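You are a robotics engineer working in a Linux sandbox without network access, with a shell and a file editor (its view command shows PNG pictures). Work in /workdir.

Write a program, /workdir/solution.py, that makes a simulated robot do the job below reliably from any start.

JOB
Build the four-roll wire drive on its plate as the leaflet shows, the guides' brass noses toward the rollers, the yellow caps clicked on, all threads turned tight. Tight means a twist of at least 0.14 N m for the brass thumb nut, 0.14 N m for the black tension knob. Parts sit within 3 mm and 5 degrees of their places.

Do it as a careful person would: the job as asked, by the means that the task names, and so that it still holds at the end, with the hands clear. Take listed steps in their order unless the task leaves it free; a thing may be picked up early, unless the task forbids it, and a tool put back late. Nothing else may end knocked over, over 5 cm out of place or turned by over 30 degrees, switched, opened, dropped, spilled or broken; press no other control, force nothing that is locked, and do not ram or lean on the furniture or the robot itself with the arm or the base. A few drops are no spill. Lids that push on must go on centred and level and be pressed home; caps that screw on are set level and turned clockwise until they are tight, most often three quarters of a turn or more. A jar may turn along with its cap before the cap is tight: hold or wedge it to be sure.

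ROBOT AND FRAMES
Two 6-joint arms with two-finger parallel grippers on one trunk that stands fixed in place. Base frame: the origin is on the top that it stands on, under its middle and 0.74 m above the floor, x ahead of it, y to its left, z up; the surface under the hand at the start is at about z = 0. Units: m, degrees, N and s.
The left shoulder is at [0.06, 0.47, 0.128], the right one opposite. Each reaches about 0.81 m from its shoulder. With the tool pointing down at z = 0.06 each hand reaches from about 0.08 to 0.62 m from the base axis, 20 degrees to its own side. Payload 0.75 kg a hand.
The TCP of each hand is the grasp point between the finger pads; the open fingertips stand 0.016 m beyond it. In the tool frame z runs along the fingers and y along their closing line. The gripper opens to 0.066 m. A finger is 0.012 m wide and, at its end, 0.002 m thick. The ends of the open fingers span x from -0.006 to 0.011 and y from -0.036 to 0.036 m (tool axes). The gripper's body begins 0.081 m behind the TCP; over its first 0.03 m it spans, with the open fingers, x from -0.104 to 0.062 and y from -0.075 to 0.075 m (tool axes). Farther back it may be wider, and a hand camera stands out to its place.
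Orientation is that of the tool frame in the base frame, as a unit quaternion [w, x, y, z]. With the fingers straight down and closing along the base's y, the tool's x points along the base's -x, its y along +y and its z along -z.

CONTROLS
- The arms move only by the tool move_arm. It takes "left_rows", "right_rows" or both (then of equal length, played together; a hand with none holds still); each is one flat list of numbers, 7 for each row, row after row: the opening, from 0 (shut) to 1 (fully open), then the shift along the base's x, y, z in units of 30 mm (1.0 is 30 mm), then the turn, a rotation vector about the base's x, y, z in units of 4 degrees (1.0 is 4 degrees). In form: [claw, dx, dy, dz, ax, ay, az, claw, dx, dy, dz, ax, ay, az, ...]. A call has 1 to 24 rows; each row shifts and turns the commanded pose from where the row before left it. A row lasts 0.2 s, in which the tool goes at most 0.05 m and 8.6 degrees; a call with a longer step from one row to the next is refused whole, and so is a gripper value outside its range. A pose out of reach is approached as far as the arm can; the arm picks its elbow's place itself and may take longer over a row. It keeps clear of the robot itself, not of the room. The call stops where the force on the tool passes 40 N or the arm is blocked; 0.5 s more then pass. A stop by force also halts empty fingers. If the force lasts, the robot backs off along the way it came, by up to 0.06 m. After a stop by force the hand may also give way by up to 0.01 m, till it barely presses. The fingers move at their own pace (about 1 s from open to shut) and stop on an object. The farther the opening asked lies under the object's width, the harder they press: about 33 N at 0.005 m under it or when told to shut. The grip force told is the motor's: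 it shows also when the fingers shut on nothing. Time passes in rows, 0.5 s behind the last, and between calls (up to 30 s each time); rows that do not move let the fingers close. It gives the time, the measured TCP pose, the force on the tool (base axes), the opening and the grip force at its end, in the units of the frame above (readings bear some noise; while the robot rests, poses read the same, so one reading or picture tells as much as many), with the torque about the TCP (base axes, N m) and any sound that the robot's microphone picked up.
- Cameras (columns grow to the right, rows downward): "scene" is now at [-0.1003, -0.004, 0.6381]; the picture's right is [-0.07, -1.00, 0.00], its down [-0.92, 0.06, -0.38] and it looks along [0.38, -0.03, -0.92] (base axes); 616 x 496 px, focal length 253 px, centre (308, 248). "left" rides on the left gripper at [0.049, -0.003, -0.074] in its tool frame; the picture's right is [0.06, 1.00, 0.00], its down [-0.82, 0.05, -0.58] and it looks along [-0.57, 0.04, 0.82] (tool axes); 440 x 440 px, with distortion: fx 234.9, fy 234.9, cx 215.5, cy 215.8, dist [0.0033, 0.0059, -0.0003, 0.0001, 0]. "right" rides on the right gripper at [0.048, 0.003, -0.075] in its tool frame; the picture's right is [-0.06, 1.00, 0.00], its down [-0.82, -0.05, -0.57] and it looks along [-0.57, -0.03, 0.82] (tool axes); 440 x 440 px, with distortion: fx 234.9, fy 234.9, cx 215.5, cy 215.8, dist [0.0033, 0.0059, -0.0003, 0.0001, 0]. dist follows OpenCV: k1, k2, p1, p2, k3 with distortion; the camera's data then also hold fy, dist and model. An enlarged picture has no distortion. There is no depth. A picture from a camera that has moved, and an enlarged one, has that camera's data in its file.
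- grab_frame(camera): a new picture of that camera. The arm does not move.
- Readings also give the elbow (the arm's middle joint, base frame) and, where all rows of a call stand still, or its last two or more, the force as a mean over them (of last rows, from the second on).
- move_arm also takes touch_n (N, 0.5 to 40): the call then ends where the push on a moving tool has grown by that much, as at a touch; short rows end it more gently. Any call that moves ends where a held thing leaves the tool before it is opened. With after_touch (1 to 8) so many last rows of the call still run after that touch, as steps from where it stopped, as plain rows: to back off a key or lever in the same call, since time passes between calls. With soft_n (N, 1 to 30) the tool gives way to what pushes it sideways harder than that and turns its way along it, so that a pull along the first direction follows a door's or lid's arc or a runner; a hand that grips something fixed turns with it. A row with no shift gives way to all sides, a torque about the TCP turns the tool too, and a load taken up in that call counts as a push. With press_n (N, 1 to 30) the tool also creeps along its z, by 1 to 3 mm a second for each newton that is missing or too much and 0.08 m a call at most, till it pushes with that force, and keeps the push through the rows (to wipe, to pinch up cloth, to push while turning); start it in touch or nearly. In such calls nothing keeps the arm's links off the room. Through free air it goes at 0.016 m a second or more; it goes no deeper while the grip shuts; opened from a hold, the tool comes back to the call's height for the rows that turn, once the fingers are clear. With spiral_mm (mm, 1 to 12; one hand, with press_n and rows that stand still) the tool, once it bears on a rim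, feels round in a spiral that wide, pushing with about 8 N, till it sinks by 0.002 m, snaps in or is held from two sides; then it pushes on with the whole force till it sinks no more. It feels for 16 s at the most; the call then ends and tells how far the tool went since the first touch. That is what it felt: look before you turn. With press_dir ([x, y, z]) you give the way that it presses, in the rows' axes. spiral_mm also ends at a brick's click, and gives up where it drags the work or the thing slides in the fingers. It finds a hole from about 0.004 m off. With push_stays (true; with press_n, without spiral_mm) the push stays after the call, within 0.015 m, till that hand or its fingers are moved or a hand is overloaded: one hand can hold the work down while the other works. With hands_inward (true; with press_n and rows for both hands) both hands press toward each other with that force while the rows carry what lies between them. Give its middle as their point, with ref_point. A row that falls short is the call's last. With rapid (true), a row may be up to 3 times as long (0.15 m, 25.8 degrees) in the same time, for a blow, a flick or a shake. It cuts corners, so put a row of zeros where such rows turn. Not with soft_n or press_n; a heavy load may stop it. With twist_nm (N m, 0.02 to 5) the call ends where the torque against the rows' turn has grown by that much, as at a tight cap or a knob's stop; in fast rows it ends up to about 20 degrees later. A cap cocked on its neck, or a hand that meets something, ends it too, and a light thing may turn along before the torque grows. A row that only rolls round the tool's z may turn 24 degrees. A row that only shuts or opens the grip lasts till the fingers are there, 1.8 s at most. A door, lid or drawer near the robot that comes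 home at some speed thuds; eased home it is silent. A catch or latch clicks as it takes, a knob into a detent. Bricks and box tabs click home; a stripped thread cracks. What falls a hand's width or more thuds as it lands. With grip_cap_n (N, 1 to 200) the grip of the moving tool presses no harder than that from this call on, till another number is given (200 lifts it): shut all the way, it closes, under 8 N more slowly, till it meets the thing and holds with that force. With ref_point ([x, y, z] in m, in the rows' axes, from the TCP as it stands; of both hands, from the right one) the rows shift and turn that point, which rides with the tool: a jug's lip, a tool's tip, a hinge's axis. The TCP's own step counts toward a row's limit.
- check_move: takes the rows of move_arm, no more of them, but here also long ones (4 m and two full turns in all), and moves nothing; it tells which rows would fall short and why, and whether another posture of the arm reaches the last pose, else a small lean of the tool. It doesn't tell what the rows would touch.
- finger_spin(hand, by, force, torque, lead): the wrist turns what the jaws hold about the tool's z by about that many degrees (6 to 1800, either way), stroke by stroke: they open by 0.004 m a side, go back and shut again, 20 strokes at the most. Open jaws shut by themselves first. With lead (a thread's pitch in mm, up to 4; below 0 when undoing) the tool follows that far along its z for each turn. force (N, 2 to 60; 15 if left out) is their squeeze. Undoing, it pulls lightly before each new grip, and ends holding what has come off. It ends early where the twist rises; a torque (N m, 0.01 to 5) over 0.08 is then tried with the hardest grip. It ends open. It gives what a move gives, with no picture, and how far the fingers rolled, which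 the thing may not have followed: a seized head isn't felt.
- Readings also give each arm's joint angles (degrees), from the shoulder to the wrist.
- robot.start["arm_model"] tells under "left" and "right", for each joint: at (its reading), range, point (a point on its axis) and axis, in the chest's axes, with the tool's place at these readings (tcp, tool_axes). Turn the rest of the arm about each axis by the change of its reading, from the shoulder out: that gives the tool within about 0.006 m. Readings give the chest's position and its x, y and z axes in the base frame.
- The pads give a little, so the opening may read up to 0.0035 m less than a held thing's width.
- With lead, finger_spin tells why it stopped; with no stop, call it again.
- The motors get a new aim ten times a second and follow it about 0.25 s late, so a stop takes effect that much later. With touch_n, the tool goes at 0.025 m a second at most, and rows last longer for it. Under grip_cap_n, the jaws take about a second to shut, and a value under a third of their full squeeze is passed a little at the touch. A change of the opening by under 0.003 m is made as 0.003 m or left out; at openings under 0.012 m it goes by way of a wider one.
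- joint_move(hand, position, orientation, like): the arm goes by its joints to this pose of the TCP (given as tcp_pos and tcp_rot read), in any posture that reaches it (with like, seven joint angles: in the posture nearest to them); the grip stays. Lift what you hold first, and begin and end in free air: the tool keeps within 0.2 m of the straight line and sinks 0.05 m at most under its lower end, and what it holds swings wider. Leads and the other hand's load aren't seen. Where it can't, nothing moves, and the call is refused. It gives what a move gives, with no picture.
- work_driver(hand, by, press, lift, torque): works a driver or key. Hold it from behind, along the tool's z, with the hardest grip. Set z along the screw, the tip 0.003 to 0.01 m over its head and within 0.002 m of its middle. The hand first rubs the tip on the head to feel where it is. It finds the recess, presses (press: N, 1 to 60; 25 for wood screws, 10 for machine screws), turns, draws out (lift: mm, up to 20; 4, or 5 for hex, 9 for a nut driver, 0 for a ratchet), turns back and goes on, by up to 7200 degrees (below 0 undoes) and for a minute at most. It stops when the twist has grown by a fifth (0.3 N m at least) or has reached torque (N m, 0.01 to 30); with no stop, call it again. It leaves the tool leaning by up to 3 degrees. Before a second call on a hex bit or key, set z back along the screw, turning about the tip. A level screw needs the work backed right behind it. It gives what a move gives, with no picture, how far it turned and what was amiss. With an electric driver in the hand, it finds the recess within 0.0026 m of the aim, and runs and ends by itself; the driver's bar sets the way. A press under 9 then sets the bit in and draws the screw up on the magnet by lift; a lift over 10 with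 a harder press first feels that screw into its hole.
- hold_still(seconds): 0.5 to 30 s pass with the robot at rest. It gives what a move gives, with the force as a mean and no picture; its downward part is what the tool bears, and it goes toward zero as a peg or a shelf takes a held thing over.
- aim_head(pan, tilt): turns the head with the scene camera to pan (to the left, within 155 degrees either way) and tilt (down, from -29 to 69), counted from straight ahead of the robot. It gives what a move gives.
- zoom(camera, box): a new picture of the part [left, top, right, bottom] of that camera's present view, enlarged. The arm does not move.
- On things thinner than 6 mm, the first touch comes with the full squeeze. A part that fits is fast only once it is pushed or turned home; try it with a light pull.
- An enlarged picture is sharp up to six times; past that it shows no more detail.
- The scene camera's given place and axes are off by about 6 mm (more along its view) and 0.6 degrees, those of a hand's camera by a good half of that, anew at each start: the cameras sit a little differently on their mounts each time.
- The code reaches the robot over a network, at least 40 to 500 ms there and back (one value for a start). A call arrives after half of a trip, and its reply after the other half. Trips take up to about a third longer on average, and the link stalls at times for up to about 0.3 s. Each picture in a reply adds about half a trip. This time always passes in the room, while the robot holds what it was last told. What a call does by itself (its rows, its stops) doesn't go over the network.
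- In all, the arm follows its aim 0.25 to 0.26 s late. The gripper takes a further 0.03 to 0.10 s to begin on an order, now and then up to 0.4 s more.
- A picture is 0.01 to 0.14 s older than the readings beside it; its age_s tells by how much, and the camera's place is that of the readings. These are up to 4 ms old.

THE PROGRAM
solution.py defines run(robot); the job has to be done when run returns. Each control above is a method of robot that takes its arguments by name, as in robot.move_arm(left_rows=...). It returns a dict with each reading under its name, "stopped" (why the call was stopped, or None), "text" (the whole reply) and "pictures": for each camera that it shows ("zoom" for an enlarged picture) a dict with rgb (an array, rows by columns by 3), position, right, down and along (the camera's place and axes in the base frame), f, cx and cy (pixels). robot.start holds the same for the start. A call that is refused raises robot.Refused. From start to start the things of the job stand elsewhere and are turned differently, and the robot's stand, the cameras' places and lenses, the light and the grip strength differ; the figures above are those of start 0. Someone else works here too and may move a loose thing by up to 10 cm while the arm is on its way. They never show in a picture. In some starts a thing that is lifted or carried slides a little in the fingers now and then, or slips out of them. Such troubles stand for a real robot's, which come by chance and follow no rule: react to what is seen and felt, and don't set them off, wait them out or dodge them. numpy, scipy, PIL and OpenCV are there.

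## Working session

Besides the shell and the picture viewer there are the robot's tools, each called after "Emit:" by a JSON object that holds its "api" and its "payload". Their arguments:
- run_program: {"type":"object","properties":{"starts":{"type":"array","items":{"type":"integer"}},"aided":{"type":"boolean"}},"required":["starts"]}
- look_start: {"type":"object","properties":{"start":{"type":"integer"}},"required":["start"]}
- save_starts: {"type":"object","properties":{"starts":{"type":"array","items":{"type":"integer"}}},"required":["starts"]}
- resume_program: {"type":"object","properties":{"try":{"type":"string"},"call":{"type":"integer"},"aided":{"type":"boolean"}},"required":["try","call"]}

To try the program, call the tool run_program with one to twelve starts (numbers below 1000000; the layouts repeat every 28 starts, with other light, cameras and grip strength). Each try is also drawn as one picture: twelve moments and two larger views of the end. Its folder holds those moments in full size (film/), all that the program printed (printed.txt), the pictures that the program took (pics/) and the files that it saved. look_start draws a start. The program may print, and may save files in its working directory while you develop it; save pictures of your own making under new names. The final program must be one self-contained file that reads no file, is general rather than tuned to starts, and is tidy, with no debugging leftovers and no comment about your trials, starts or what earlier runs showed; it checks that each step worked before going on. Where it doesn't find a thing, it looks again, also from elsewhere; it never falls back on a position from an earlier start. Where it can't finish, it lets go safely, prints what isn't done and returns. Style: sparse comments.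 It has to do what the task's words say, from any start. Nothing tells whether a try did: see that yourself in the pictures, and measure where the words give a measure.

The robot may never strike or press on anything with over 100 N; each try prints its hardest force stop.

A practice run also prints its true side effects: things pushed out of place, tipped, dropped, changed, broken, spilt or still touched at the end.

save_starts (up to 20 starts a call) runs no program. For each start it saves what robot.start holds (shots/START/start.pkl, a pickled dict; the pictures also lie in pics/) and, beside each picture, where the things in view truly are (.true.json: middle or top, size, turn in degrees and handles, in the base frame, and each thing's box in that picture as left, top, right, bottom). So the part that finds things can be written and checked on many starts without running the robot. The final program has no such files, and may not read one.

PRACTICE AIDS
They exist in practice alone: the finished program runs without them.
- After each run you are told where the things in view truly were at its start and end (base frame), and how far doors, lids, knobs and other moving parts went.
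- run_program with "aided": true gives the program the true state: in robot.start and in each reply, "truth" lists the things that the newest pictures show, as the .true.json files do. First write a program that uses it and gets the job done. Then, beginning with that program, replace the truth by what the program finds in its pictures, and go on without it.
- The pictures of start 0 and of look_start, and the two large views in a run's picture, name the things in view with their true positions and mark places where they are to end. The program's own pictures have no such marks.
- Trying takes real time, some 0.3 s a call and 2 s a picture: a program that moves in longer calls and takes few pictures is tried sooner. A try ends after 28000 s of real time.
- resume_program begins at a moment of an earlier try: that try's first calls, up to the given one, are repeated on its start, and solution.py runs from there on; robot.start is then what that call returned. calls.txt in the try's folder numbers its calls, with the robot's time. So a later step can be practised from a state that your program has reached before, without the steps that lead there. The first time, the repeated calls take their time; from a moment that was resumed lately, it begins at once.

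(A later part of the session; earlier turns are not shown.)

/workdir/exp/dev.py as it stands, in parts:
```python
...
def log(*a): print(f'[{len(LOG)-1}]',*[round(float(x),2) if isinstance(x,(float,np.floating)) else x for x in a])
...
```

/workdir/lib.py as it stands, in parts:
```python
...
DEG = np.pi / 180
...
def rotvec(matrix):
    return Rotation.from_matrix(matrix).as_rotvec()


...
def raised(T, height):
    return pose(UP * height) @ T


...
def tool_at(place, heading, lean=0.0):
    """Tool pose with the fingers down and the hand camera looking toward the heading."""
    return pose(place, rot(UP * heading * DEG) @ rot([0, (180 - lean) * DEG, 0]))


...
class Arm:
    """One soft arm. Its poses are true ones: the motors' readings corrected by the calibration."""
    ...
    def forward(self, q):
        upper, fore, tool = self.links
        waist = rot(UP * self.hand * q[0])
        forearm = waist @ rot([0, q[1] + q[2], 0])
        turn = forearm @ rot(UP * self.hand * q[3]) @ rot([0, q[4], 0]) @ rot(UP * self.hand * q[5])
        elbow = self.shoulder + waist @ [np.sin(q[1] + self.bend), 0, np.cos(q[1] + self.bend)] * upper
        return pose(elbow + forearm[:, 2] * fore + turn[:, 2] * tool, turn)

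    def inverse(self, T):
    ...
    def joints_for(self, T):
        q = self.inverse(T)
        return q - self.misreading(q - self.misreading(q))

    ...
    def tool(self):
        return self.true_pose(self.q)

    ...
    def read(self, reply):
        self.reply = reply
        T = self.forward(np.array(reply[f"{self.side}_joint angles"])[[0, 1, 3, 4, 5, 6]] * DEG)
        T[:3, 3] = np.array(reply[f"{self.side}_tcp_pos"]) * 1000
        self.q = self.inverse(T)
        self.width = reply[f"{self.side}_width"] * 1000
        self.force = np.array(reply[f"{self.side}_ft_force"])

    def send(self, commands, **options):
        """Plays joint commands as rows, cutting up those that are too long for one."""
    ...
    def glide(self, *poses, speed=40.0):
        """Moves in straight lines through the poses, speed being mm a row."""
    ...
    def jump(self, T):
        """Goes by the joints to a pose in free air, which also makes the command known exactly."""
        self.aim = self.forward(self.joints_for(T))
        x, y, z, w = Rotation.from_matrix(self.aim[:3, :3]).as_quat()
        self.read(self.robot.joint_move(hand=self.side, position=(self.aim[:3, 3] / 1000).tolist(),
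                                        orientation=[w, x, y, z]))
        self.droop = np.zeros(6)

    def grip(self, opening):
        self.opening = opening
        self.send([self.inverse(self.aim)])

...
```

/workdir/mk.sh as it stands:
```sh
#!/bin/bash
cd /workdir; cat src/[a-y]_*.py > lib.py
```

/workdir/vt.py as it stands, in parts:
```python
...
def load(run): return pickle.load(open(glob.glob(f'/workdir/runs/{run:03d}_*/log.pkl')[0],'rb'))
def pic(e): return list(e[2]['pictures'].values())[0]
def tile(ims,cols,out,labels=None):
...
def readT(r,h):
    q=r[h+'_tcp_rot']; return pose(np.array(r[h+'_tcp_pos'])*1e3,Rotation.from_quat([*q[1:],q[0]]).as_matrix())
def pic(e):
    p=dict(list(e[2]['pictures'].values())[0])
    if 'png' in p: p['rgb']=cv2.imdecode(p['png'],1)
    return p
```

View /workdir/start0/pics/000_scene.png

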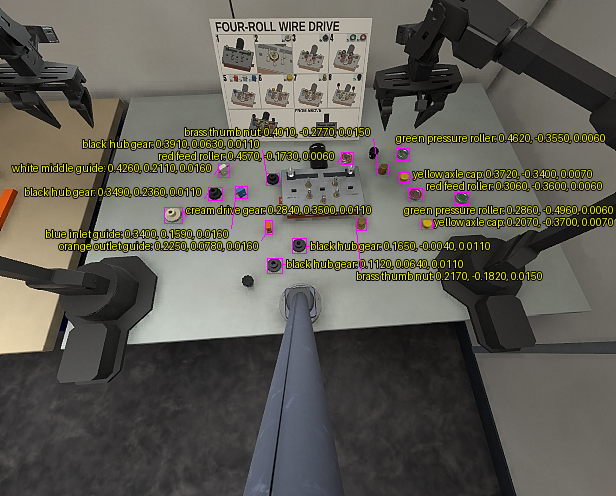

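```bash
cd /workdir && cat > t6.py <<'E'
from vt import *
ims=[]
for s in (1,2,3):
    L=pickle.load(open(f'runs/006_start{s}/log.pkl','rb'))
    for e in L:
        if e[0]=='zoom': ims.append(pic(e)['rgb']); print({k:v for k,v in pic(e).items() if k not in('rgb','png')})
tile(ims,2,'s6')
E
python t6.py; cat runs/006_start1/printed.txt | head -60; cat t2.py t5.py ba.py
```

```text
{'position': array([-0.09,  0.  ,  0.65]), 'right': array([ 0., -1.,  0.]), 'down': array([-0.87, -0.  , -0.5 ]), 'along': array([ 0.5 ,  0.  , -0.87]), 'f': 646.8, 'cx': 562.8, 'cy': 266.0, 'age_s': 0.046}
{'position': array([-0.09,  0.  ,  0.65]), 'right': array([ 0., -1.,  0.]), 'down': array([-0.87, -0.  , -0.5 ]), 'along': array([ 0.5 ,  0.  , -0.87]), 'f': 646.8, 'cx': 53.2, 'cy': 266.0, 'age_s': 0.05}
{'position': array([-0.09, -0.  ,  0.65]), 'right': array([-0., -1.,  0.]), 'down': array([-0.87,  0.  , -0.5 ]), 'along': array([ 0.5 , -0.  , -0.87]), 'f': 609.2, 'cx': 562.8, 'cy': 266.0, 'age_s': 0.016}
{'position': array([-0.09, -0.  ,  0.65]), 'right': array([-0., -1.,  0.]), 'down': array([-0.87,  0.  , -0.5 ]), 'along': array([ 0.5 , -0.  , -0.87]), 'f': 609.2, 'cx': 53.2, 'cy': 266.0, 'age_s': 0.039}
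{'position': array([-0.09,  0.  ,  0.65]), 'right': array([-0., -1.,  0.]), 'down': array([-0.87,  0.  , -0.5 ]), 'along': array([ 0.5 , -0.  , -0.87]), 'f': 600.7, 'cx': 562.8, 'cy': 266.0, 'age_s': 0.029}
{'position': array([-0.09,  0.  ,  0.65]), 'right': array([-0., -1.,  0.]), 'down': array([-0.87,  0.  , -0.5 ]), 'along': array([ 0.5 , -0.  , -0.87]), 'f': 600.7, 'cx': 53.2, 'cy': 266.0, 'age_s': 0.042}
[0] [np.float64(305.90614573754476), np.float64(299.9610308023361), np.float64(199.74098227454476)] 11.23 [50.35  8.5  76.46 -0.   96.14 49.95] [50.4, 8.5, 0.0, 76.4, 0.0, 96.2, 50.0]
[1] lag [ 0.41  0.85  0.04 -0.    0.1   0.41]
[1] [np.float64(305.8285957852862), np.float64(300.03196496373516), np.float64(199.65322436665025)] 11.22 [ 52.02  18.44  58.47   0.1  104.39  51.52] [52.1, 18.4, 0.0, 58.5, 0.1, 104.4, 51.6]
[2] lag [ 0.24  0.81 -0.1   0.    0.09  0.24]
[3] []
[6]    follow left 6 q [ 43.  -3. 111.   0.  74.   3.] lead [ 1.  1. -1. -1. -1. -1.] lag [ 0.27  0.22  1.32  0.3  -0.21  0.63] err [-3.9 -1.1 -9.2]
[7]    follow left 2 q [ 42.  -4. 112.  -0.  71.   2.] lead [-1. -1.  1. -1. -1. -1.] lag [ 0.57  1.5  -0.01 -0.   -0.02  0.27] err [2.  1.5 2.1]
[8]    follow left 4 q [ 42.  -2. 114.   0.  68.   2.] lead [ 1.  1.  1.  1. -1.  1.] lag [-0.24  0.21  0.21 -0.1  -0.08 -0.44] err [-0.4  1.  -1.9]
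[9]    follow left 4 q [ 42.  -4. 111.  -0.  72.   3.] lead [ 1. -1. -1. -1.  1.  1.] lag [-0.42  1.31  0.65  0.2   0.21 -0.32] err [1.6 0.4 5.2]
[10]    follow left 7 q [ 62.  32.  60.   0.  89. -28.] lead [ 1.  1. -1.  1.  1. -1.] lag [-0.25 -0.21  2.31 -0.   -0.57  0.01] err [-3.5  1.8 -8. ]
[11]    follow left 2 q [ 62.  33.  60.  -0.  87. -28.] lead [-1.  1.  1. -1. -1.  1.] lag [ 0.32  0.69  0.48  0.2  -0.24 -0.34] err [ 2.  -2.4 -4.2]
[12]    follow left 3 q [ 62.  32.  63.   0.  84. -28.] lead [ 0. -1.  1.  1. -1. -1.] lag [ 0.07  1.58  0.82 -0.   -0.33  0.25] err [-1.3  0.4  3.1]
[13]    follow left 3 q [ 62.  32.  60.  -0.  88. -28.] lead [ 0.  1. -1. -1.  1.  0.] lag [ 0.06  0.22  1.34  0.2  -0.12 -0.01] err [0.5 0.2 2.4]
[14]    follow left 12 q [  64.   44.   37.    0.   99. -116.] lead [ 1.  1. -1.  1.  1. -1.] lag [-0.41  0.8   0.47 -0.    0.36 -0.02] err [ 1.2 -0.4 -1.1]
[15]    follow left 3 q [  64.   42.   43.   -0.   94. -116.] lead [ 1. -1.  1. -1. -1.  1.] lag [-0.42  2.15  0.11  0.2   0.21 -0.59] err [ 0.6  0.7 -3. ]
[16]    follow left 3 q [  64.   42.   46.    0.   92. -116.] lead [ 0. -1.  1.  1. -1.  0.] lag [-0.17  1.99  0.3  -0.1  -0.01 -0.24] err [-0.  -0.2  0.6]
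[17]    follow left 3 q [  64.   43.   42.   -0.   96. -116.] lead [ 0.  1. -1. -1.  1. -1.] lag [-0.15  0.73  0.51 -0.    0.59 -0.04] err [0.6 1.2 2.9]
[19]    follow left 24 q [ 63.  -9. 115.  -0.  73.  63.] lead [-1. -1.  1. -1. -1.  1.] lag [ 0.38  1.05  0.2  -0.1  -0.28  0.04] err [-0.8 -0.5  2. ]
[20]    follow left 4 q [ 62.  -7. 116.   0.  71.  62.] lead [-1.  1.  1.  1. -1. -1.] lag [ 0.18  0.4  -0.13 -0.1  -0.04  0.01] err [ 0.2 -1.  -2.6]
[21]    follow left 3 q [ 62.  -6. 118.  -0.  68.  63.] lead [ 1.  1.  1. -1. -1.  1.] lag [-0.53  0.53 -0.19  0.1  -0.01 -0.51] err [ 1.4  0.5 -0.4]
[22]    follow left 4 q [ 63.  -8. 116.   0.  71.  63.] lead [ 1. -1. -1.  1.  1. -1.] lag [-0.28  1.28  0.82 -0.    0.07  0.11] err [-2.7  0.1  4.1]
[23]    follow left 8 q [ -0. -22. 118.  -0.  85.   0.] lead [-1.  1. -1. -1.  1. -1.] lag [ 0.16 -0.19  0.77  0.2   0.15  0.19] err [-0.1  1.2  0.4]
[24]    follow right 6 q [ 43.  -4. 111.  -0.  74.   2.] lead [ 1.  1. -1. -1. -1. -1.] lag [-0.08 -0.02  1.8  -0.1  -0.35  0.08] err [ -3.1  -2.7 -10.2]
[25]    follow right 2 q [ 42.  -3. 112.   0.  72.   3.] lead [-1.  1.  1.  1. -1.  1.] lag [ 0.15  0.38  0.15 -0.   -0.09 -0.21] err [1.6 1.2 0.5]
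[26]    follow right 4 q [ 43.  -2. 114.  -0.  68.   2.] lead [ 1.  1.  1. -1. -1. -1.] lag [-0.34  0.32  0.03 -0.   -0.02  0.32] err [ 0.9 -0.4  0.9]
[27]    follow right 3 q [ 43.  -4. 112.   0.  72.   3.] lead [-1. -1. -1.  1.  1.  1.] lag [ 0.32  1.36  0.98 -0.1  -0.07 -0.14] err [-1.4  0.8  3. ]
[28]    follow right 7 q [ 62.  33.  58.  -0.  90. -28.] lead [ 1.  1. -1. -1.  1. -1.] lag [-0.44  0.33  1.31 -0.1   0.09  0.32] err [ 2.  -2.9 -5.3]
[29]    follow right 3 q [ 62.  32.  61.   0.  86. -28.] lead [ 1. -1.  1.  1. -1.  1.] lag [-0.2   1.83  0.62 -0.2  -0.38 -0.2 ] err [-2.1  2.8 -2.7]
[30]    follow right 3 q [ 62.  33.  62.  -0.  85. -28.] lead [-1.  1.  1. -1. -1. -1.] lag [ 0.16  0.57 -0.01 -0.    0.17  0.05] err [ 2.5 -0.7  1.7]
[31]    follow right 3 q [ 62.  32.  60.   0.  87. -28.] lead [ 1. -1. -1.  1.  1.  1.] lag [-0.39  2.14  0.76 -0.2  -0.02 -0.49] err [-0.5  0.9  0.6]
[32]    follow right 13 q [  64.   43.   40.   -0.   98. -116.] lead [ 1.  1. -1. -1.  1. -1.] lag [-0.24  0.02  1.98 -0.1  -0.37  0.22] err [-1.4 -2.   0.1]
[33]    follow right 4 q [  64.   43.   42.    1.   95. -116.] lead [-1.  1.  1.  1. -1. -1.] lag [ 0.31  0.6   0.28  0.1  -0.05  0.11] err [-0.8  2.8 -2.4]
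[34]    follow right 3 q [  64.   42.   46.   -0.   91. -116.] lead [ 0. -1.  1. -1. -1.  1.] lag [-0.02  2.14  0.6  -0.   -0.77 -0.4 ] err [ 2.6  0.3 -2.6]
[35]    follow right 4 q [  64.   42.   42.    0.   96. -116.] lead [ 1.  1. -1.  1.  1. -1.] lag [-0.24  0.42  1.37 -0.1  -0.26  0.17] err [-2.  -1.5  4.4]
[37]    follow right 25 q [ 63.  -9. 114.  -0.  73.  63.] lead [-1. -1.  1. -1. -1.  1.] lag [ 0.47  0.89  0.32  0.2  -0.14 -0.34] err [-0.3  0.5  4.9]
[38]    follow right 4 q [ 62.  -7. 117.   0.  71.  62.] lead [-1.  1.  1.  1. -1. -1.] lag [ 0.35 -0.14  0.41  0.    0.06  0.1 ] err [-0.5 -1.  -2.6]
[39]    follow right 3 q [ 63.  -6. 118.  -0.  68.  63.] lead [ 1.  1.  1. -1. -1.  1.] lag [-0.21 -0.02  0.28  0.   -0.03  0.14] err [ 1.6  0.3 -0. ]
[40]    follow right 4 q [ 63.  -8. 116.   1.  71.  62.] lead [ 0. -1. -1.  1.  1. -1.] lag [ 0.07  1.14  1.09  0.2  -0.16  0.1 ] err [-1.5  1.4  2.9]
[41]    follow right 8 q [  0. -22. 118.  -1.  85.   0.] lead [-1.  1. -1. -1.  1. -1.] lag [ 0.37  0.16  1.09 -0.2  -0.12  0.52] err [ 0.4 -2.7 -1.9]
from vt import *
import lib0
L=load(4); st=L[0][2]; K=lib0.Kin(st['arm_model']['right'],np.array(st['chest position']))
D=pickle.load(open('cal4.pkl','rb'))
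M0=inv(pose(K.tcp*1e3,K.R))@View(st['pictures']['right']).reported
print(M0)
Q=[]
for r,C,T in D:
    Tt=C@inv(M0); q=np.radians(np.array(r['right_joint angles'])[[0,1,3,4,5,6]]); Q.append(K.ik(Tt[:3,3]/1e3,Tt[:3,:3],q)[0])
def res(x,show=False):
    o=[]
    for q,(r,C,T) in list(zip(Q,D))[:14]:
        g=np.array([0,x[18]*np.sin(q[1]+.2)+x[19]*np.sin(q[1]+q[2]),x[20]*np.sin(q[1]+q[2]),0,0,0])
        p,R,J=K.fk(q); tau=J[:3].T@[0,0,-1]/0.2; g[3]=x[21]*tau[3]; g[4]=x[22]*tau[4]
        p,R,_=K.fk(q+(x[:6]+g)*DEG)
        M=nudge(x[6:12]*[1,1,1,DEG,DEG,DEG])@M0
        E=inv(upright(x[12:15],x[15])@inv(T)@inv(M))@pose(p*1e3,R)
        o.append(step_of(E)/[1,1,1,DEG,DEG,DEG])
    if show: print(np.array(o))
    return np.r_[np.ravel(o)/0.2,x[:6]/3,x[6:9]/4,x[9:12]/.35,(x[12:16]-[322.5,-72.8,38.2,0.16])/[4,4,4,.5],x[16:]/2]
s=least_squares(res,np.r_[np.zeros(12),322,-72,40,0,np.zeros(7)]); print(s.x); res(s.x,True)
from ba import *
L=load(5); st=L[0][2]
def fingers(p,w):
    S=[]
    for s in(-1,1):
        c=[(x,y,16) for x in(p['x0'],p['x1']) for y in(p['y0'],p['y1'])]+[(x,y,-35) for x in(p['xa'],p['xb']) for y in(p['ya'],p['yb'])]
        S.append(((np.array(c)+[0,w/2,0])*[1,s,1],'black'))
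    for s in(-1,1):
        c=[(x,y,z) for x,z in((-18,-25),(25,-25),(-31,-76),(-16,-84),(41,-58),(42,-66)) for y in(1,22)]
        S.append(((np.array(c)+[0,w/2,0])*[1,s,1],'mixed'))
    return S
P=dict(x0=-5,x1=6,y0=0,y1=2,xa=-19,xb=26,ya=1.5,yb=19)
keys=list(P); D=[]
for hi,(h,ii) in enumerate((('left',(4,7,10,13)),('right',(20,23,26,29)))):
    m=st['arm_model'][h]; M0=inv(pose((np.array(m['tcp'])+st['chest position'])*1e3,np.array(m['tool_axes']).T))@View(st['pictures'][h]).reported
    for i,c in zip(ii,(1,.7,.4,.2)):
        for j in(0,1): D.append((hi,M0,View(pic(L[i+j])),66*c))
x=np.r_[list(P.values()),-10,0,0,-2.3,1.4,4,np.zeros(6)]
def TT(x,hi,M0): return inv(pose(x[8+3*hi:11+3*hi])@M0@nudge(np.r_[0,0,0,x[14+3*hi:17+3*hi]*DEG]))
for reach in(20,12,8,5,3,2,2):
    obs=[]
    for hi,M0,v,w in D:
        l=Outline(v,fingers(dict(zip(keys,x)),w),TT(x,hi,M0)); off,s=l.edges(reach); obs.append((l.solid,l.pixels+l.normals*off[:,None],np.clip((s-1)/8,0,1)))
    f=lambda x:np.concatenate([resid(v,fingers(dict(zip(keys,x)),w),TT(x,hi,M0),o[0],o[1])*o[2] for (hi,M0,v,w),o in zip(D,obs)]+[[(x[11]+2.29)*100],x[14:]*5])
    s=least_squares(f,x,loss='cauchy',f_scale=reach/3,diff_step=1e-3,max_nfev=10); x=s.x
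print(x,np.median(abs(s.fun)))
ims=[]
for k in(2,5,12,13):
    hi,M0,v,w=D[k]; S=fingers(dict(zip(keys,x)),w); T=TT(x,hi,M0)
    im=draw(v,[Fit(v,S,T,[1e-3]*6,(2,))]); n,_=paint(v,[(S,T)]); im[...,2][n>2]+=40; ims.append(im)
tile(ims,4,'a')
from vt import *
def resid(view,solids,T,sol,found):
    r=np.zeros(len(sol))
    for k in np.unique(sol):
        px=view.project(apply(T,solids[k][0])); h=px[cv2.convexHull(px.astype('f4'),returnPoints=False)[:,0]]
        s=np.roll(h,-1,0)-h; l=np.hypot(*s.T); ok=l>0.02; n=s[ok][:,::-1]*[1,-1]/l[ok,None]
        m=sol==k; r[m]=(found[m]@n.T-(n*h[ok]).sum(1)).max(1)
    return r
def bundle(make,P,free,views,Ts,keep=None,reaches=(5,3,2,2,2),spread=None,T0=None,scene={},sig=2.0):
    P=dict(P); P0=dict(P)
    for reach in reaches:
        solids=make(P); alt=[make({**P,k:P[k]+0.02}) for k in free]
        n=len(free); N=n+6*len(views); H=np.zeros((N,N)); g=np.zeros(N); st=[]
        for a,k in enumerate(free): H[a,a]+=1/sig**2; g[a]+=(P0[k]-P[k])/sig**2
        for vi,(v,T) in enumerate(zip(views,Ts)):
            sc=scene[vi] if isinstance(scene,list) else scene
            l=Outline(v,solids,T,spacing=2.0,**sc); off,steep=l.edges(reach); found=l.pixels+l.normals*off[:,None]
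            w=np.clip((steep-1)/8,0,1)
            if keep: w=w*keep(vi,l.pixels)
            r=resid(v,solids,T,l.solid,found)
            J=[(resid(v,s,T,l.solid,found)-r)/0.02 for s in alt]
            for a in range(6):
                e=np.zeros(6); e[a]=0.01 if a<3 else 1e-4
                J.append((resid(v,solids,T@nudge(e),l.solid,found)-r)/e[a])
            J=np.array(J).T; w=w/(1+(r/(reach/2))**2)**2
            idx=np.r_[np.arange(n),n+6*vi+np.arange(6)].astype(int)
            H[np.ix_(idx,idx)]+=J.T@(J*w[:,None]); g[idx]-=J.T@(w*r)
            b=1/(np.array(spread if spread is not None else [20]*6)*[1,1,1,DEG,DEG,DEG])**2
            H[idx[n:],idx[n:]]+=b
            if T0 is not None: g[idx[n:]]-=b*step_of(inv(T0[vi])@T)
            st.append((np.sqrt((w*r*r).sum()/w.sum()),(w*r).sum()/w.sum()))
        d=np.linalg.solve(H,g)
        for a,k in enumerate(free): P[k]+=d[a]
        Ts=[T@nudge(d[n+6*i:n+6*i+6]) for i,T in enumerate(Ts)]
    sd=np.sqrt(np.diag(np.linalg.inv(H)))*0.4
    print(' '.join(f'{k}={P[k]:.2f}({sd[a]:.2f})' for a,k in enumerate(free))); print(np.array(st).T)
    return P,Ts
```

View /workdir/v/s6.png

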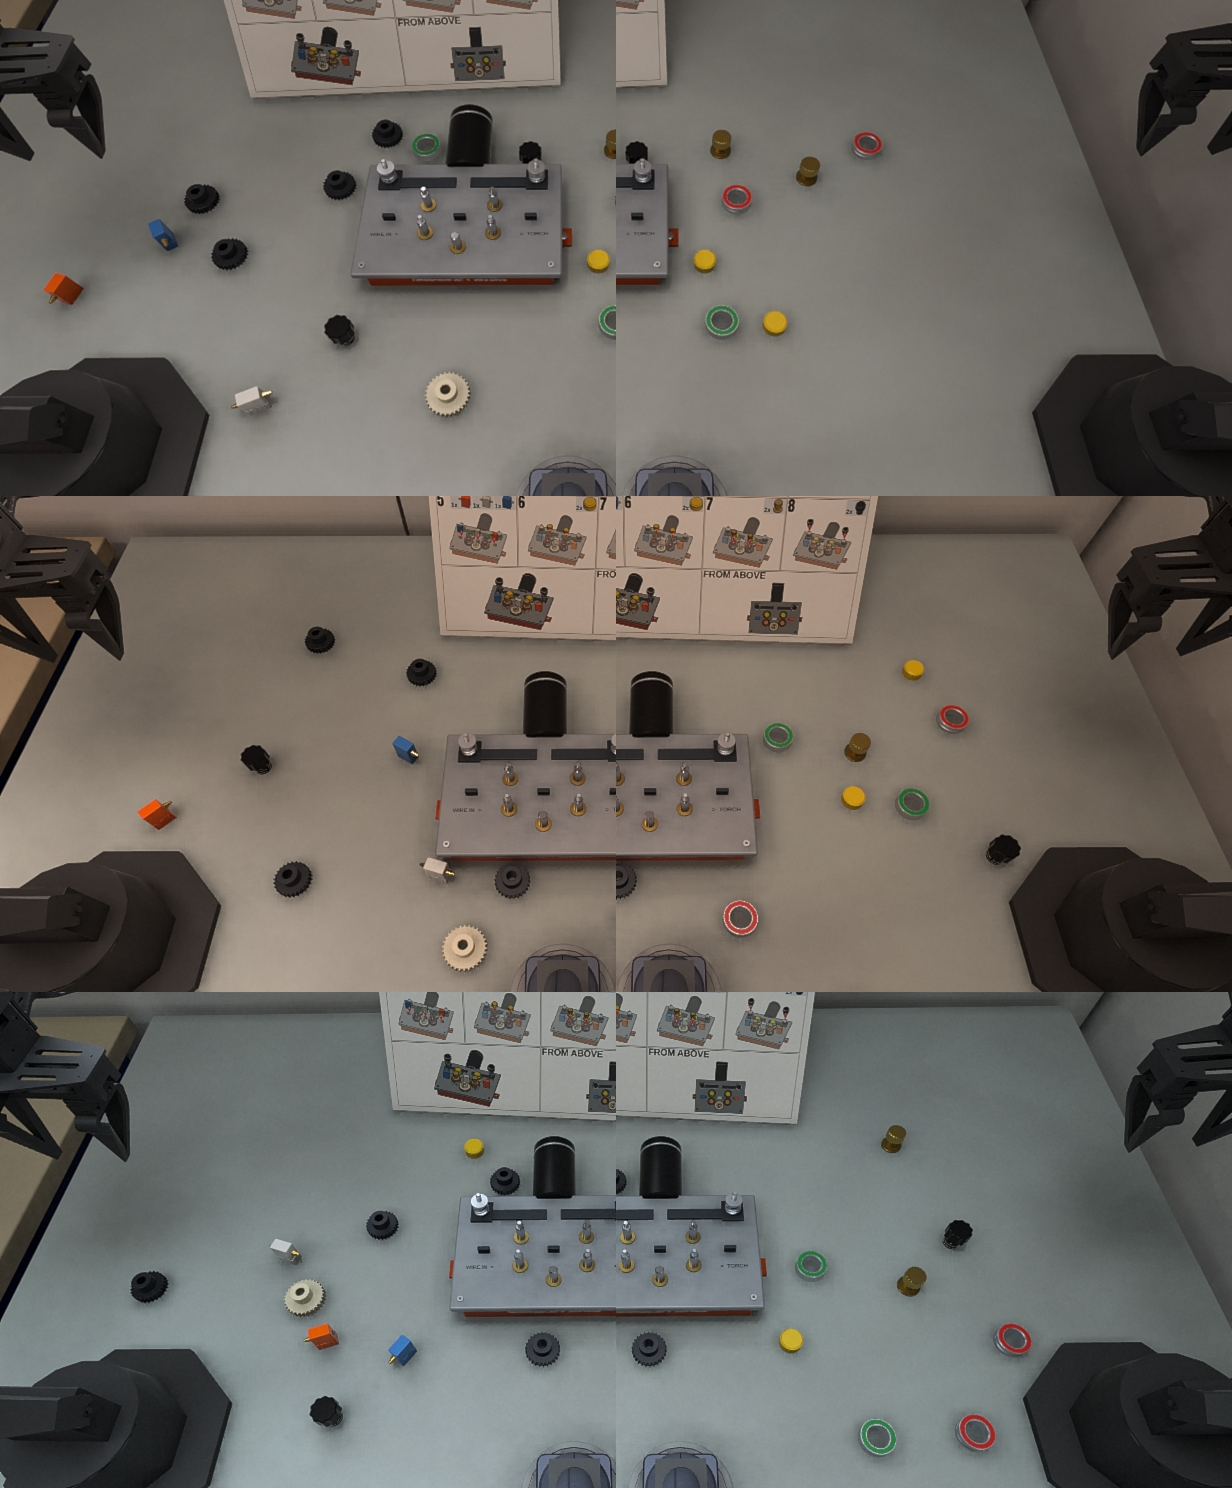

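```bash
cd /workdir && cat > exp/dev.py <<'E'

import pickle, time, traceback
np.set_printoptions(suppress=True,precision=2,linewidth=250)
LOG=[]
_LOGF=open('dev.txt','w')
def log(*a):
    print(f'[{len(LOG)-1} {LOG[-1][2].get("clock",0) if LOG else 0:.0f}]',*[round(float(x),2) if isinstance(x,(float,np.floating)) else x for x in a],file=_LOGF,flush=True)
class Proxy:
    def __init__(s,r): s._r=r; s.start=r.start; s.Refused=r.Refused; LOG.append(('start',{},r.start))
    def __getattr__(s,n):
        def f(**k):
            r=getattr(s._r,n)(**k); LOG.append((n,k,r))
            extra=[l for l in r['text'].split('\n') if not l.startswith(('clock','left_','right_','chest','head pan','left joints allow','right joints allow')) ] if n not in('zoom','grab_frame','check_move') else []
            if extra: log('TEXT',n,extra)
            return r
        return f
def dump():
    for n,k,r in LOG:
        for p in r.get('pictures',{}).values():
            if 'rgb' in p: p['png']=cv2.imencode('.png',p.pop('rgb'))[1]
    pickle.dump(LOG,open('log.pkl','wb'))
E
cat > exp/e5.py <<'E'
def run(robot):
    robot=Proxy(robot)
    try:
        a=Arm(robot,'right')
        a.jump(tool_at((300,a.shoulder[1],200),0))
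        def err(T): return a.tool[:3,3]-T[:3,3]
        for (x,y,h),(hi,lo,n,rep) in [(p,d) for p in ((300,-250,40),(320,0,90)) for d in ((2.5,1,8,1),(4,1,8,1),(1.8,0.7,6,2),(4,1,14,1))]:
            a.glide(tool_at((x-40,y-40,190),h))
            T=tool_at((x,y,150),h)
            a.glide(T); log('arrive',(hi,lo,n,rep),err(T))
            for i in range(3):
                c=a.joints_for(T)-a.droop
                a.send([c+a.SLACK*m*(-1)**k for k,m in enumerate(np.linspace(hi,lo,n)) for _ in range(rep)]+[c])
                a.droop=a.q-c; log('  dither',err(T),a.droop/DEG,a.force)
            a.read(robot.hold_still(seconds=8)); log('  later',err(T),(a.q-c)/DEG,a.force)
        a.grip(0)
        for x,y in((560,-470),):
            T=tool_at((x,y,22),0); a.glide(raised(T,100),T)
            for i in range(2):
                c=a.joints_for(T)-a.droop
                a.send([c+a.SLACK*m*(-1)**k for k,m in enumerate(np.linspace(3,1,8))]+[c]); a.droop=a.q-c
            log('hover',err(T),a.force)
            J=np.array([(a.forward(a.q+1e-5*e)[:3,3]-a.forward(a.q)[:3,3])/1e-5 for e in np.eye(6)])/1000
            for F in(3,6,9,12,15,18,21,24,18,12,6,0):
                d=J@[0,0,-F]/80
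                a.send([c+d]*4); log('F',F,err(T),'lag',(a.q-c-d-a.droop)/DEG,a.force,a.reply['right_moment'])
    except Exception: log(traceback.format_exc())
    finally: dump()
E
./mk.sh; cat lib.py exp/dev.py exp/e5.py > solution.py
```

```text
(no output)
```

Emit:
{"api": "run_program", "payload": {"starts": [0]}}

```text
start 0: the program ran to its end; ended at 201 s after 59 calls; force stops 1, the hardest at 41 N; side effects: none; picture: runs/007_start0/film.png
truly, at the start (base frame, m): cream drive gear middle [0.284, 0.35, 0.011], turned 120.0 degrees; black hub gear middle [0.349, 0.236, 0.011], turned 141.0 degrees; red feed roller middle [0.457, -0.173, 0.006], turned 170.0 degrees; black hub gear middle [0.165, -0.004, 0.011], turned -100.0 degrees; red feed roller middle [0.306, -0.36, 0.006], turned 38.0 degrees; black hub gear middle [0.391, 0.063, 0.011], turned -35.0 degrees; green pressure roller middle [0.286, -0.496, 0.006], turned -139.0 degrees; black hub gear middle [0.112, 0.064, 0.011], turned -41.0 degrees; green pressure roller middle [0.462, -0.355, 0.006], turned -104.0 degrees; blue inlet guide middle [0.34, 0.159, 0.016], turned 124.0 degrees; white middle guide middle [0.426, 0.211, 0.016], turned -50.0 degrees; orange outlet guide middle [0.225, 0.078, 0.016], turned -172.0 degrees; brass thumb nut middle [0.401, -0.277, 0.015], turned -102.0 degrees; brass thumb nut middle [0.217, -0.182, 0.015], turned 89.0 degrees; yellow axle cap middle [0.207, -0.37, 0.007], turned 125.0 degrees; yellow axle cap middle [0.372, -0.34, 0.007], turned 112.0 degrees
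truly, at the end (base frame, m): cream drive gear middle [0.284, 0.35, 0.011], turned 120.0 degrees; black hub gear middle [0.349, 0.236, 0.011], turned 141.0 degrees; red feed roller middle [0.457, -0.173, 0.006], turned 170.0 degrees; black hub gear middle [0.165, -0.004, 0.011], turned -100.0 degrees; red feed roller middle [0.306, -0.36, 0.006], turned 38.0 degrees; black hub gear middle [0.391, 0.063, 0.011], turned -35.0 degrees; green pressure roller middle [0.286, -0.496, 0.006], turned -139.0 degrees; black hub gear middle [0.112, 0.064, 0.011], turned -41.0 degrees; green pressure roller middle [0.462, -0.355, 0.006], turned -104.0 degrees; blue inlet guide middle [0.34, 0.159, 0.016], turned 124.0 degrees; white middle guide middle [0.426, 0.211, 0.016], turned -50.0 degrees; orange outlet guide middle [0.225, 0.078, 0.016], turned -172.0 degrees; brass thumb nut middle [0.401, -0.277, 0.015], turned -102.0 degrees; brass thumb nut middle [0.217, -0.182, 0.015], turned 89.0 degrees; yellow axle cap middle [0.207, -0.37, 0.007], turned 125.0 degrees; yellow axle cap middle [0.372, -0.34, 0.007], turned 112.0 degrees
```

```bash
cd /workdir; grep -v follow runs/007*/dev.txt
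```

```text
[3 5] arrive (2.5, 1, 8, 1) [ 0.1  1.4 -1.7]
[4 8]   dither [ 2.1 -2.5  1. ] [-0.03  0.63  0.48 -0.2   0.08 -0.03] [-1.1 -0.7 -0.4]
[5 10]   dither [ 0.2 -0.6 -0.5] [-0.25  0.67  0.54 -0.    0.09 -0.05] [0.8 1.  0.4]
[6 13]   dither [ 0.9 -0.   0.7] [-0.35  0.76  0.3  -0.    0.24 -0.45] [ 0.9  1.7 -0.4]
[7 21]   later [0.6 0.  0.7] [-0.32  0.78  0.28 -0.    0.34 -0.32] [1.4 1.4 0. ]
[9 24] arrive (4, 1, 8, 1) [-0.4  1.4 -1. ]
[10 28]   dither [-1.4 -0.1 -1.1] [ 0.05  0.86  0.55 -0.    0.19  0.05] [ 0.5  0.4 -2.2]
[11 31]   dither [ 0.5 -0.3  1.1] [ 0.01  0.71  0.51 -0.1   0.18  0.11] [ 0.3  0.3 -0.2]
[12 34]   dither [0.4 0.2 0.9] [-0.07  0.74  0.29 -0.    0.37 -0.07] [-0.8 -0.1 -0.4]
[13 42]   later [0.5 0.4 1.2] [-0.05  0.64  0.35 -0.    0.21 -0.05] [-0.8 -0.2 -1.1]
[15 45] arrive (1.8, 0.7, 6, 2) [-2.2  1.5 -2.3]
[16 48]   dither [2.3 0.5 1.2] [-0.08  0.69  0.31 -0.   -0.01 -0.08] [0.3 0.8 0.7]
[17 52]   dither [-0.9 -1.1 -0.8] [-0.06  0.67  0.5  -0.1   0.13 -0.06] [ 0.3  0.2 -0.5]
[18 55]   dither [-0.1  1.1  0.6] [ 0.04  0.5   0.57 -0.   -0.17  0.14] [1.7 1.  0.3]
[19 64]   later [-0.2  0.9  0.5] [ 0.02  0.47  0.62 -0.   -0.19  0.13] [0.4 0.4 0.3]
[21 67] arrive (4, 1, 14, 1) [ 0.   2.6 -1.7]
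[22 71]   dither [ 1.2 -3.6  2. ] [-0.21  0.36  0.55 -0.1   0.09 -0.11] [1.  0.6 0.3]
[23 76]   dither [-0.6  1.  -1.3] [-0.12  0.54  0.61  0.1  -0.04 -0.02] [1.4 1.9 0.1]
[24 81]   dither [ 1.4  1.1 -0.7] [-0.09  0.96  0.27 -0.   -0.03  0.01] [-0.2 -1.1 -1.5]
[25 89]   later [ 1.4  1.4 -0.3] [-0.05  0.91  0.24 -0.   -0.05 -0.05] [-1.   0.4  0. ]
[27 93] arrive (2.5, 1, 8, 1) [ 4.  -0.8 -1.5]
[28 96]   dither [0.3 2.  4.4] [-0.09  1.26 -0.43 -0.1   0.57 -0.29] [0.1 0.1 0.4]
[29 99]   dither [-1.2  0.9  0.4] [ 0.03  1.11 -0.23 -0.    0.32  0.03] [1.3 2.  2.4]
[30 101]   dither [ 0.4 -0.6 -2.5] [-0.04  1.39 -0.25 -0.    0.47 -0.14] [2.7 4.4 1.1]
[31 110]   later [ 0.4 -1.  -3. ] [-0.06  1.37 -0.13 -0.    0.46 -0.16] [1.5 3.2 0.5]
[33 113] arrive (4, 1, 8, 1) [-0.1 -1.   2.2]
[34 116]   dither [-0.8  1.1 -9. ] [-0.14  1.4   1.19  0.1  -0.29 -0.24] [-0.4  0.9 -0.9]
[35 120]   dither [-0.6  0.4  3.3] [ 0.01  0.82  1.6  -0.1  -0.72  0.01] [ 1.3  3.2 -0.5]
[36 123]   dither [0.5 1.6 6. ] [ 0.01  1.15 -0.14 -0.    0.3   0.01] [1.7 3.5 1.9]
[37 132]   later [0.2 1.4 4.8] [-0.01  1.23 -0.06  0.1   0.33 -0.01] [0.3 2.3 1. ]
[39 135] arrive (1.8, 0.7, 6, 2) [-2.6 -1.9  2.1]
[40 138]   dither [ 3.8  1.9 -3.8] [-0.12  1.59  0.16 -0.   -0.05 -0.12] [3.8 6.7 0.5]
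[41 141]   dither [-1.   0.   0.7] [ 0.01  1.69 -0.15 -0.1   0.36 -0.09] [2.9 5.  0.5]
[42 144]   dither [-0.9 -0.7 -0.1] [ 0.02  1.57  0.09 -0.    0.44 -0.08] [-1.8 -3.5 -1.9]
[43 153]   later [-0.4 -0.5  1.3] [-0.02  1.64 -0.31 -0.    0.67 -0.12] [-0.1 -1.  -1.5]
[45 156] arrive (4, 1, 14, 1) [-0.1 -1.8  4.5]
[46 161]   dither [ 0.1  0.  -6. ] [-0.08  1.14  1.23  0.1  -0.68 -0.38] [2.5 6.7 1.4]
[47 166]   dither [0.  0.6 2.8] [-0.01  1.19  0.62 -0.   -0.31 -0.01] [2.4 2.9 0.1]
[48 171]   dither [ 1.8 -0.2  3.7] [-0.23  1.33 -0.34  0.1   0.32 -0.13] [2.2 2.9 2.1]
[49 180]   later [ 1.4 -0.6  2.7] [-0.21  1.22  0.04  0.1   0.14 -0.21] [0.5 1.5 0.4]
[53 192] hover [-1.8  0.2  0.8] [ 2.  -0.7 -1.3]
[54 194] F 3 [-4.4  0.1 -1.9] lag [-0.01 -0.88 -0.37  0.    0.29 -0.01] [ 1.  -0.7  1.7] [-0.05, -0.01, -0.02]
[55 195] F 6 [-6.   0.2 -6.2] lag [ 0.   -1.64 -0.63  0.    0.04 -0.1 ] [ 0.1 -1.4 11.1] [-0.03, 0.13, -0.09]
[56 197] F 9 [-6.1  0.2 -6.3] lag [ 0.   -2.72 -1.18  0.    0.01 -0.  ] [ 1.1 -0.6 22.2] [-0.04, 0.22, 0.01]
[57 198] F 12 [-6.1  0.2 -6.3] lag [ 0.   -3.79 -1.78  0.    0.01 -0.  ] [ 0.1  0.4 28.8] [-0.12, 0.18, -0.02]
[58 200] F 15 [-6.2  0.2 -6.3] lag [ 0.11 -4.88 -2.34 -0.3  -0.    0.21] [-0.1 -0.7 36.2] [-0.05, 0.23, 0.02]
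[59 201] TEXT move_arm ['stops so far: 1, the hardest at 41 N', 'stopped in row 3 (right hand): the force on the tool passed its limit at 41 N (the readings are from after the stop); the commanded pose is now the measured one']
[59 201] Traceback (most recent call last):
  File "solution.py", line 583, in run
    a.send([c+d]*4); log('F',F,err(T),'lag',(a.q-c-d-a.droop)/DEG,a.force,a.reply['right_moment'])
    ~~~~~~^^^^^^^^^
  File "solution.py", line 486, in send
    raise Trouble(f"the {self.side} arm was stopped: {self.reply['stopped']}")
<run_path>.Trouble: the right arm was stopped: stopped in row 3 (right hand): the force on the tool passed its limit at 41 N (the readings are from after the stop); the commanded pose is now the measured one
```

```bash
cd /workdir && cat > t7.py <<'E'
from vt import *
L=load(7)
class R: start=L[0][2]
a=Arm(R,'right')
for i,(n,k,r) in enumerate(L):
    if i<26: continue
    q=np.array(r['right_joint angles'])[[0,1,3,4,5,6]]
    T=readT(r,'right'); F=a.forward(q*DEG)
    print(i,n[:4],q,T[:3,3],'fk-read',F[:3,3]-T[:3,3],rotvec(F[:3,:3]@T[:3,:3].T)/DEG,'ik',a.inverse(T)/DEG-q)
print(L[30][2]['text']); print({k:v for k,v in L[30][2].items() if k!='text'})
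E
python t7.py
```

```text
Traceback (most recent call last):
  File "/workdir/t7.py", line 4, in <module>
    a=Arm(R,'right')
  File "/workdir/lib.py", line 413, in __init__
    self.reported_mount = inv(tool) @ View(start["pictures"][side]).reported
                                      ~~~~^^^^^^^^^^^^^^^^^^^^^^^^^
  File "/workdir/lib.py", line 222, in __init__
    self.rgb = np.asarray(picture["rgb"])
                          ~~~~~~~^^^^^^^
KeyError: 'rgb'
```

```bash
cd /workdir && cat >> vt.py <<'E'

def load(run,start='*'):
    L=pickle.load(open(glob.glob(f'/workdir/runs/{run:03d}_start{start}/log.pkl')[0],'rb'))
    for p in L[0][2].get('pictures',{}).values():
        if 'png' in p: p['rgb']=cv2.imdecode(p['png'],1)
    return L
E
python t7.py
```

```text
26 move [ 63.1  25.2  62.2   0.2  93.2 -27.2] [276.  -42.1 187.5] fk-read [ 0.32 -0.06  0.44] [-0.04 -0.12 -0.01] ik [-0.01 -0.01  0.1   0.12 -0.07 -0.02]
27 move [ 60.8  40.7  43.3  -0.3  96.3 -28.9] [324.   -0.8 148.5] fk-read [-0.44  0.17 -0.3 ] [-0.16 -0.03 -0.01] ik [-0.09 -0.12  0.16  0.11 -0.17 -0.09]
28 move [ 61.1  40.   43.5   0.   95.8 -29.2] [320.3   2.  154.4] fk-read [ 0.31  0.02 -0.66] [-0.12 -0.1   0.14] ik [-0.02 -0.1   0.05  0.14 -0.01  0.13]
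29 move [ 61.2  40.   44.1   0.1  95.7 -28.6] [318.8   0.9 150.4] fk-read [0.01 0.51 0.2 ] [ 0.06 -0.01  0.13] ik [-0.02 -0.09  0.21 -0.02 -0.06  0.11]
30 move [ 61.   40.3  44.2   0.   95.9 -29.1] [320.4  -0.6 147.5] fk-read [-0.07  0.16 -0.23] [-0.11  0.11  0.1 ] ik [ 0.   -0.2   0.32 -0.05 -0.27  0.1 ]
31 hold [ 61.   40.3  44.4   0.   95.8 -29.1] [320.4  -1.  147. ] fk-read [-0.19  0.34 -0.77] [-0.03  0.    0.1 ] ik [-0.04 -0.08 -0.01  0.02  0.06  0.06]
32 move [ 62.8  25.4  61.7   0.   93.1 -27.3] [280.1 -42.  188.9] fk-read [ 0.07  0.32 -0.04] [0.07 0.01 0.1 ] ik [ 0.01 -0.03  0.04 -0.04  0.04  0.1 ]
33 move [ 61.   39.9  44.    0.1  96.2 -29. ] [319.9  -1.  152.2] fk-read [-0.17  0.2  -0.14] [-0.04 -0.03  0.17] ik [-0.04 -0.05  0.07  0.04 -0.04  0.14]
34 move [ 61.1  40.4  45.3   0.1  94.7 -28.8] [319.2   1.1 141. ] fk-read [ 0.42 -0.16 -0.41] [-0.06  0.04  0.07] ik [ 0.05 -0.09  0.09 -0.   -0.07  0.12]
35 move [ 61.2  39.5  44.5  -0.2  95.4 -28.7] [319.4   0.4 153.3] fk-read [ 0.16  0.21 -0.09] [0.11 0.02 0.04] ik [ 0.03  0.01 -0.04 -0.07  0.11  0.07]
36 move [ 61.   40.3  42.5   0.1  96.8 -29. ] [320.5   1.6 156. ] fk-read [ 0.4  -0.29  0.12] [-0.09  0.05  0.01] ik [ 0.05 -0.11  0.23 -0.01 -0.22  0.07]
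37 hold [ 61.   40.4  42.7   0.2  96.7 -29. ] [320.2   1.4 154.8] fk-read [ 0.31 -0.07 -0.66] [-0.05  0.08  0.02] ik [ 0.05 -0.11  0.06 -0.04 -0.04  0.07]
38 move [ 62.9  25.9  61.5  -0.1  93.  -27.2] [280.2 -40.1 186.2] fk-read [ 0.23 -0.01 -0.5 ] [-0.08 -0.07  0.1 ] ik [-0.02 -0.05 -0.02  0.1   0.03  0.08]
39 move [ 61.1  39.5  44.6   0.1  96.2 -29. ] [317.4  -1.9 152.1] fk-read [ 0.58 -0.14  0.58] [-0.05 -0.09  0.03] ik [ 0.02 -0.07  0.24  0.11 -0.17  0.06]
40 move [ 60.8  40.8  43.4   0.   95.5 -29. ] [323.8   1.9 146.2] fk-read [0.09 0.19 0.54] [ 0.02 -0.06 -0.04] ik [-0.02 -0.03  0.16  0.05 -0.08 -0.05]
41 move [ 61.2  40.1  44.   -0.1  96.1 -28.9] [319.   -0.  150.7] fk-read [-0.09  0.15 -0.51] [-0.06  0.01  0.09] ik [-0.02 -0.08  0.04  0.02 -0.02  0.07]
42 move [ 61.   39.9  44.3   0.1  96.  -29. ] [319.1  -0.7 149.9] fk-read [ 0.54 -0.26  0.6 ] [-0.05 -0.06  0.01] ik [ 0.04 -0.04  0.2   0.07 -0.16  0.05]
43 hold [ 61.   39.9  44.2   0.1  96.  -29. ] [319.6  -0.5 151.3] fk-read [ 0.18 -0.2  -0.28] [-0.04 -0.03  0.01] ik [ 0.01  0.02 -0.08  0.04  0.04  0.03]
44 move [ 63.   25.6  61.3  -0.1  92.6 -27.2] [280.6 -38.3 189.5] fk-read [-0.14  0.11 -0.22] [-0.09  0.01  0.03] ik [-0.03 -0.07  0.08  0.03 -0.08  0.  ]
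45 move [ 60.8  40.   43.3   0.4  97.  -29. ] [319.9  -1.8 154.5] fk-read [ 0.21 -0.03  0.27] [0.09 0.01 0.01] ik [ 0.04  0.06 -0.05 -0.05  0.07  0.04]
46 move [ 61.1  39.6  46.1  -0.2  94.1 -29.1] [320.1   0.  144. ] fk-read [ 0.15 -0.07 -0.08] [-0.16 -0.03  0.1 ] ik [-0.02 -0.15  0.25  0.1  -0.23  0.09]
47 move [ 61.1  40.1  43.4  -0.1  96.3 -28.6] [320.    0.6 152.8] fk-read [0.24 0.02 0.51] [0.05 0.06 0.09] ik [ 0.05 -0.05  0.19 -0.08 -0.13  0.13]
48 move [ 60.8  40.1  43.4   0.1  96.3 -29.1] [321.8  -0.2 153.7] fk-read [ 0.29 -0.21 -0.39] [-0.1   0.15  0.07] ik [ 0.07 -0.17  0.22 -0.08 -0.22  0.13]
49 hold [ 60.9  40.1  43.6   0.1  96.2 -29.1] [321.4  -0.6 152.7] fk-read [-0.24  0.44 -0.43] [-0.03  0.04  0.17] ik [-0.04 -0.13  0.15 -0.02 -0.06  0.13]
50 move [ 60.9  40.1  43.5   0.2  96.5 -29.1] [320.7  -1.  153.1] fk-read [-0.21  0.35 -0.31] [-0.07 -0.02  0.02] ik [-0.06 -0.12  0.16  0.05 -0.09 -0.03]
51 move [-0.1 35.1 78.4 -0.3 66.9  0.3] [ 555.3 -471.9   20.5] fk-read [-0.18  0.17 -0.72] [-0.05  0.06 -0.05] ik [-0.04 -0.06 -0.04  0.05  0.05 -0.11]
52 move [ 0.2 36.1 76.6  0.3 67.2 -0.2] [ 562.  -467.2   19.8] fk-read [ 0.15  0.02 -0.06] [0.05 0.01 0.05] ik [ 0.02 -0.04  0.07 -0.05 -0.04  0.09]
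53 move [ 0.  35.2 77.6  0.  67.2  0.1] [ 558.2 -469.8   22.8] fk-read [ 0.12 -0.1  -0.04] [0.   0.   0.13] ik [ 0.01 -0.03  0.04  0.   -0.01  0.14]
54 move [ 0.  35.4 77.9  0.  67.4  0.1] [ 555.6 -469.9   20.1] fk-read [-0.01  0.   -0.51] [-0.    0.13  0.01] ik [-0.   -0.12  0.11  0.   -0.12  0.01]
55 move [ 0.  35.7 78.2  0.  67.2  0. ] [ 554.  -469.8   15.8] fk-read [ 0.04 -0.1  -0.24] [0.   0.07 0.11] ik [ 0.01 -0.07  0.08  0.   -0.08  0.13]
56 move [ 0.  35.7 78.2  0.  67.2  0.1] [ 553.9 -469.8   15.7] fk-read [ 0.14 -0.1  -0.14] [-0.    0.07  0.01] ik [ 0.01 -0.08  0.12  0.   -0.11  0.03]
57 move [ 0.  35.7 78.2  0.  67.2  0.1] [ 553.9 -469.8   15.7] fk-read [ 0.14 -0.1  -0.14] [-0.    0.07 -0.1 ] ik [ 0.01 -0.08  0.12  0.   -0.11 -0.09]
58 move [ 0.1 35.7 78.2 -0.3 67.2  0.3] [ 553.8 -469.8   15.7] fk-read [ 0.24 -0.2  -0.13] [ 0.06  0.07 -0.08] ik [ 0.05 -0.1   0.15 -0.07 -0.12 -0.  ]
59 move [ 0.1 35.7 78.2 -0.4 67.2  0.2] [ 554.2 -470.4   16. ] fk-read [-0.16  0.08 -0.43] [0.09 0.07 0.06] ik [ 0.03 -0.05 -0.   -0.09 -0.02  0.12]
clock: 101.4
left_tcp_pos: [0.3958, 0.4685, 0.2366]
left_tcp_rot: [-0.011, -0.001, 1.0, 0.001]
left_ft_force: [-0.4, -0.3, -0.4]
left_moment: [0.02, 0.0, -0.03]
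left_width: 0.066
left_grip_force: 0.2
left_joint angles: [0.3, -3.7, 0.0, 92.8, -0.1, 92.1, 0.3]
left_elbow: [0.1001, 0.47, 0.431]
right_tcp_pos: [0.3204, -0.0006, 0.1475]
right_tcp_rot: [0.002, 0.707, -0.707, 0.001]
right_ft_force: [2.7, 4.4, 1.1]
right_moment: [-0.05, 0.01, -0.05]
right_width: 0.066
right_grip_force: 0.1
right_joint angles: [61.0, 40.3, 0.0, 44.2, 0.0, 95.9, -29.1]
right_elbow: [0.1758, -0.2608, 0.318]
right joints allow a turn about the tool's z of: [200.0, -140.0]
chest position: [0.0001, 0.0001, 0.1279]
chest axes: [[1.0, 0.0, 0.0], [0.0, 1.0, 0.0], [0.0, 0.0, 1.0]]
head pan, tilt: [-3.8, 67.5]
{'stopped': None, 'clock': 101.4, 'left_tcp_pos': [0.3958, 0.4685, 0.2366], 'left_tcp_rot': [-0.011, -0.001, 1.0, 0.001], 'left_ft_force': [-0.4, -0.3, -0.4], 'left_moment': [0.02, 0.0, -0.03], 'left_width': 0.066, 'left_grip_force': 0.2, 'left_joint angles': [0.3, -3.7, 0.0, 92.8, -0.1, 92.1, 0.3], 'left_elbow': [0.1001, 0.47, 0.431], 'right_tcp_pos': [0.3204, -0.0006, 0.1475], 'right_tcp_rot': [0.002, 0.707, -0.707, 0.001], 'right_ft_force': [2.7, 4.4, 1.1], 'right_moment': [-0.05, 0.01, -0.05], 'right_width': 0.066, 'right_grip_force': 0.1, 'right_joint angles': [61.0, 40.3, 0.0, 44.2, 0.0, 95.9, -29.1], 'right_elbow': [0.1758, -0.2608, 0.318], "right joints allow a turn about the tool's z of": [200.0, -140.0], 'chest position': [0.0001, 0.0001, 0.1279], 'chest axes': [[1.0, 0.0, 0.0], [0.0, 1.0, 0.0], [0.0, 0.0, 1.0]], 'head pan, tilt': [-3.8, 67.5], 'pictures': {}}
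```

```bash
cd /workdir && ls runs/007_start0 runs/007_start0/film; python -c "
from PIL import Image
print(Image.open('runs/007_start0/film.png').size)
import glob
for f in sorted(glob.glob('runs/007_start0/film/*')): print(f,Image.open(f).size)"
```

```text
runs/007_start0:
calls.txt
dev.txt
film
film.png
log.pkl
pics
printed.txt
solution.py

runs/007_start0/film:
00_0s.png
01_13s.png
02_27s.png
03_49s.png
04_64s.png
05_81s.png
06_96s.png
07_110s.png
08_123s.png
09_153s.png
10_180s.png
11_201s.png
(1280, 1000)
runs/007_start0/film/00_0s.png (640, 400)
runs/007_start0/film/01_13s.png (640, 400)
runs/007_start0/film/02_27s.png (640, 400)
runs/007_start0/film/03_49s.png (640, 400)
runs/007_start0/film/04_64s.png (640, 400)
runs/007_start0/film/05_81s.png (640, 400)
runs/007_start0/film/06_96s.png (640, 400)
runs/007_start0/film/07_110s.png (640, 400)
runs/007_start0/film/08_123s.png (640, 400)
runs/007_start0/film/09_153s.png (640, 400)
runs/007_start0/film/10_180s.png (640, 400)
runs/007_start0/film/11_201s.png (640, 400)
```

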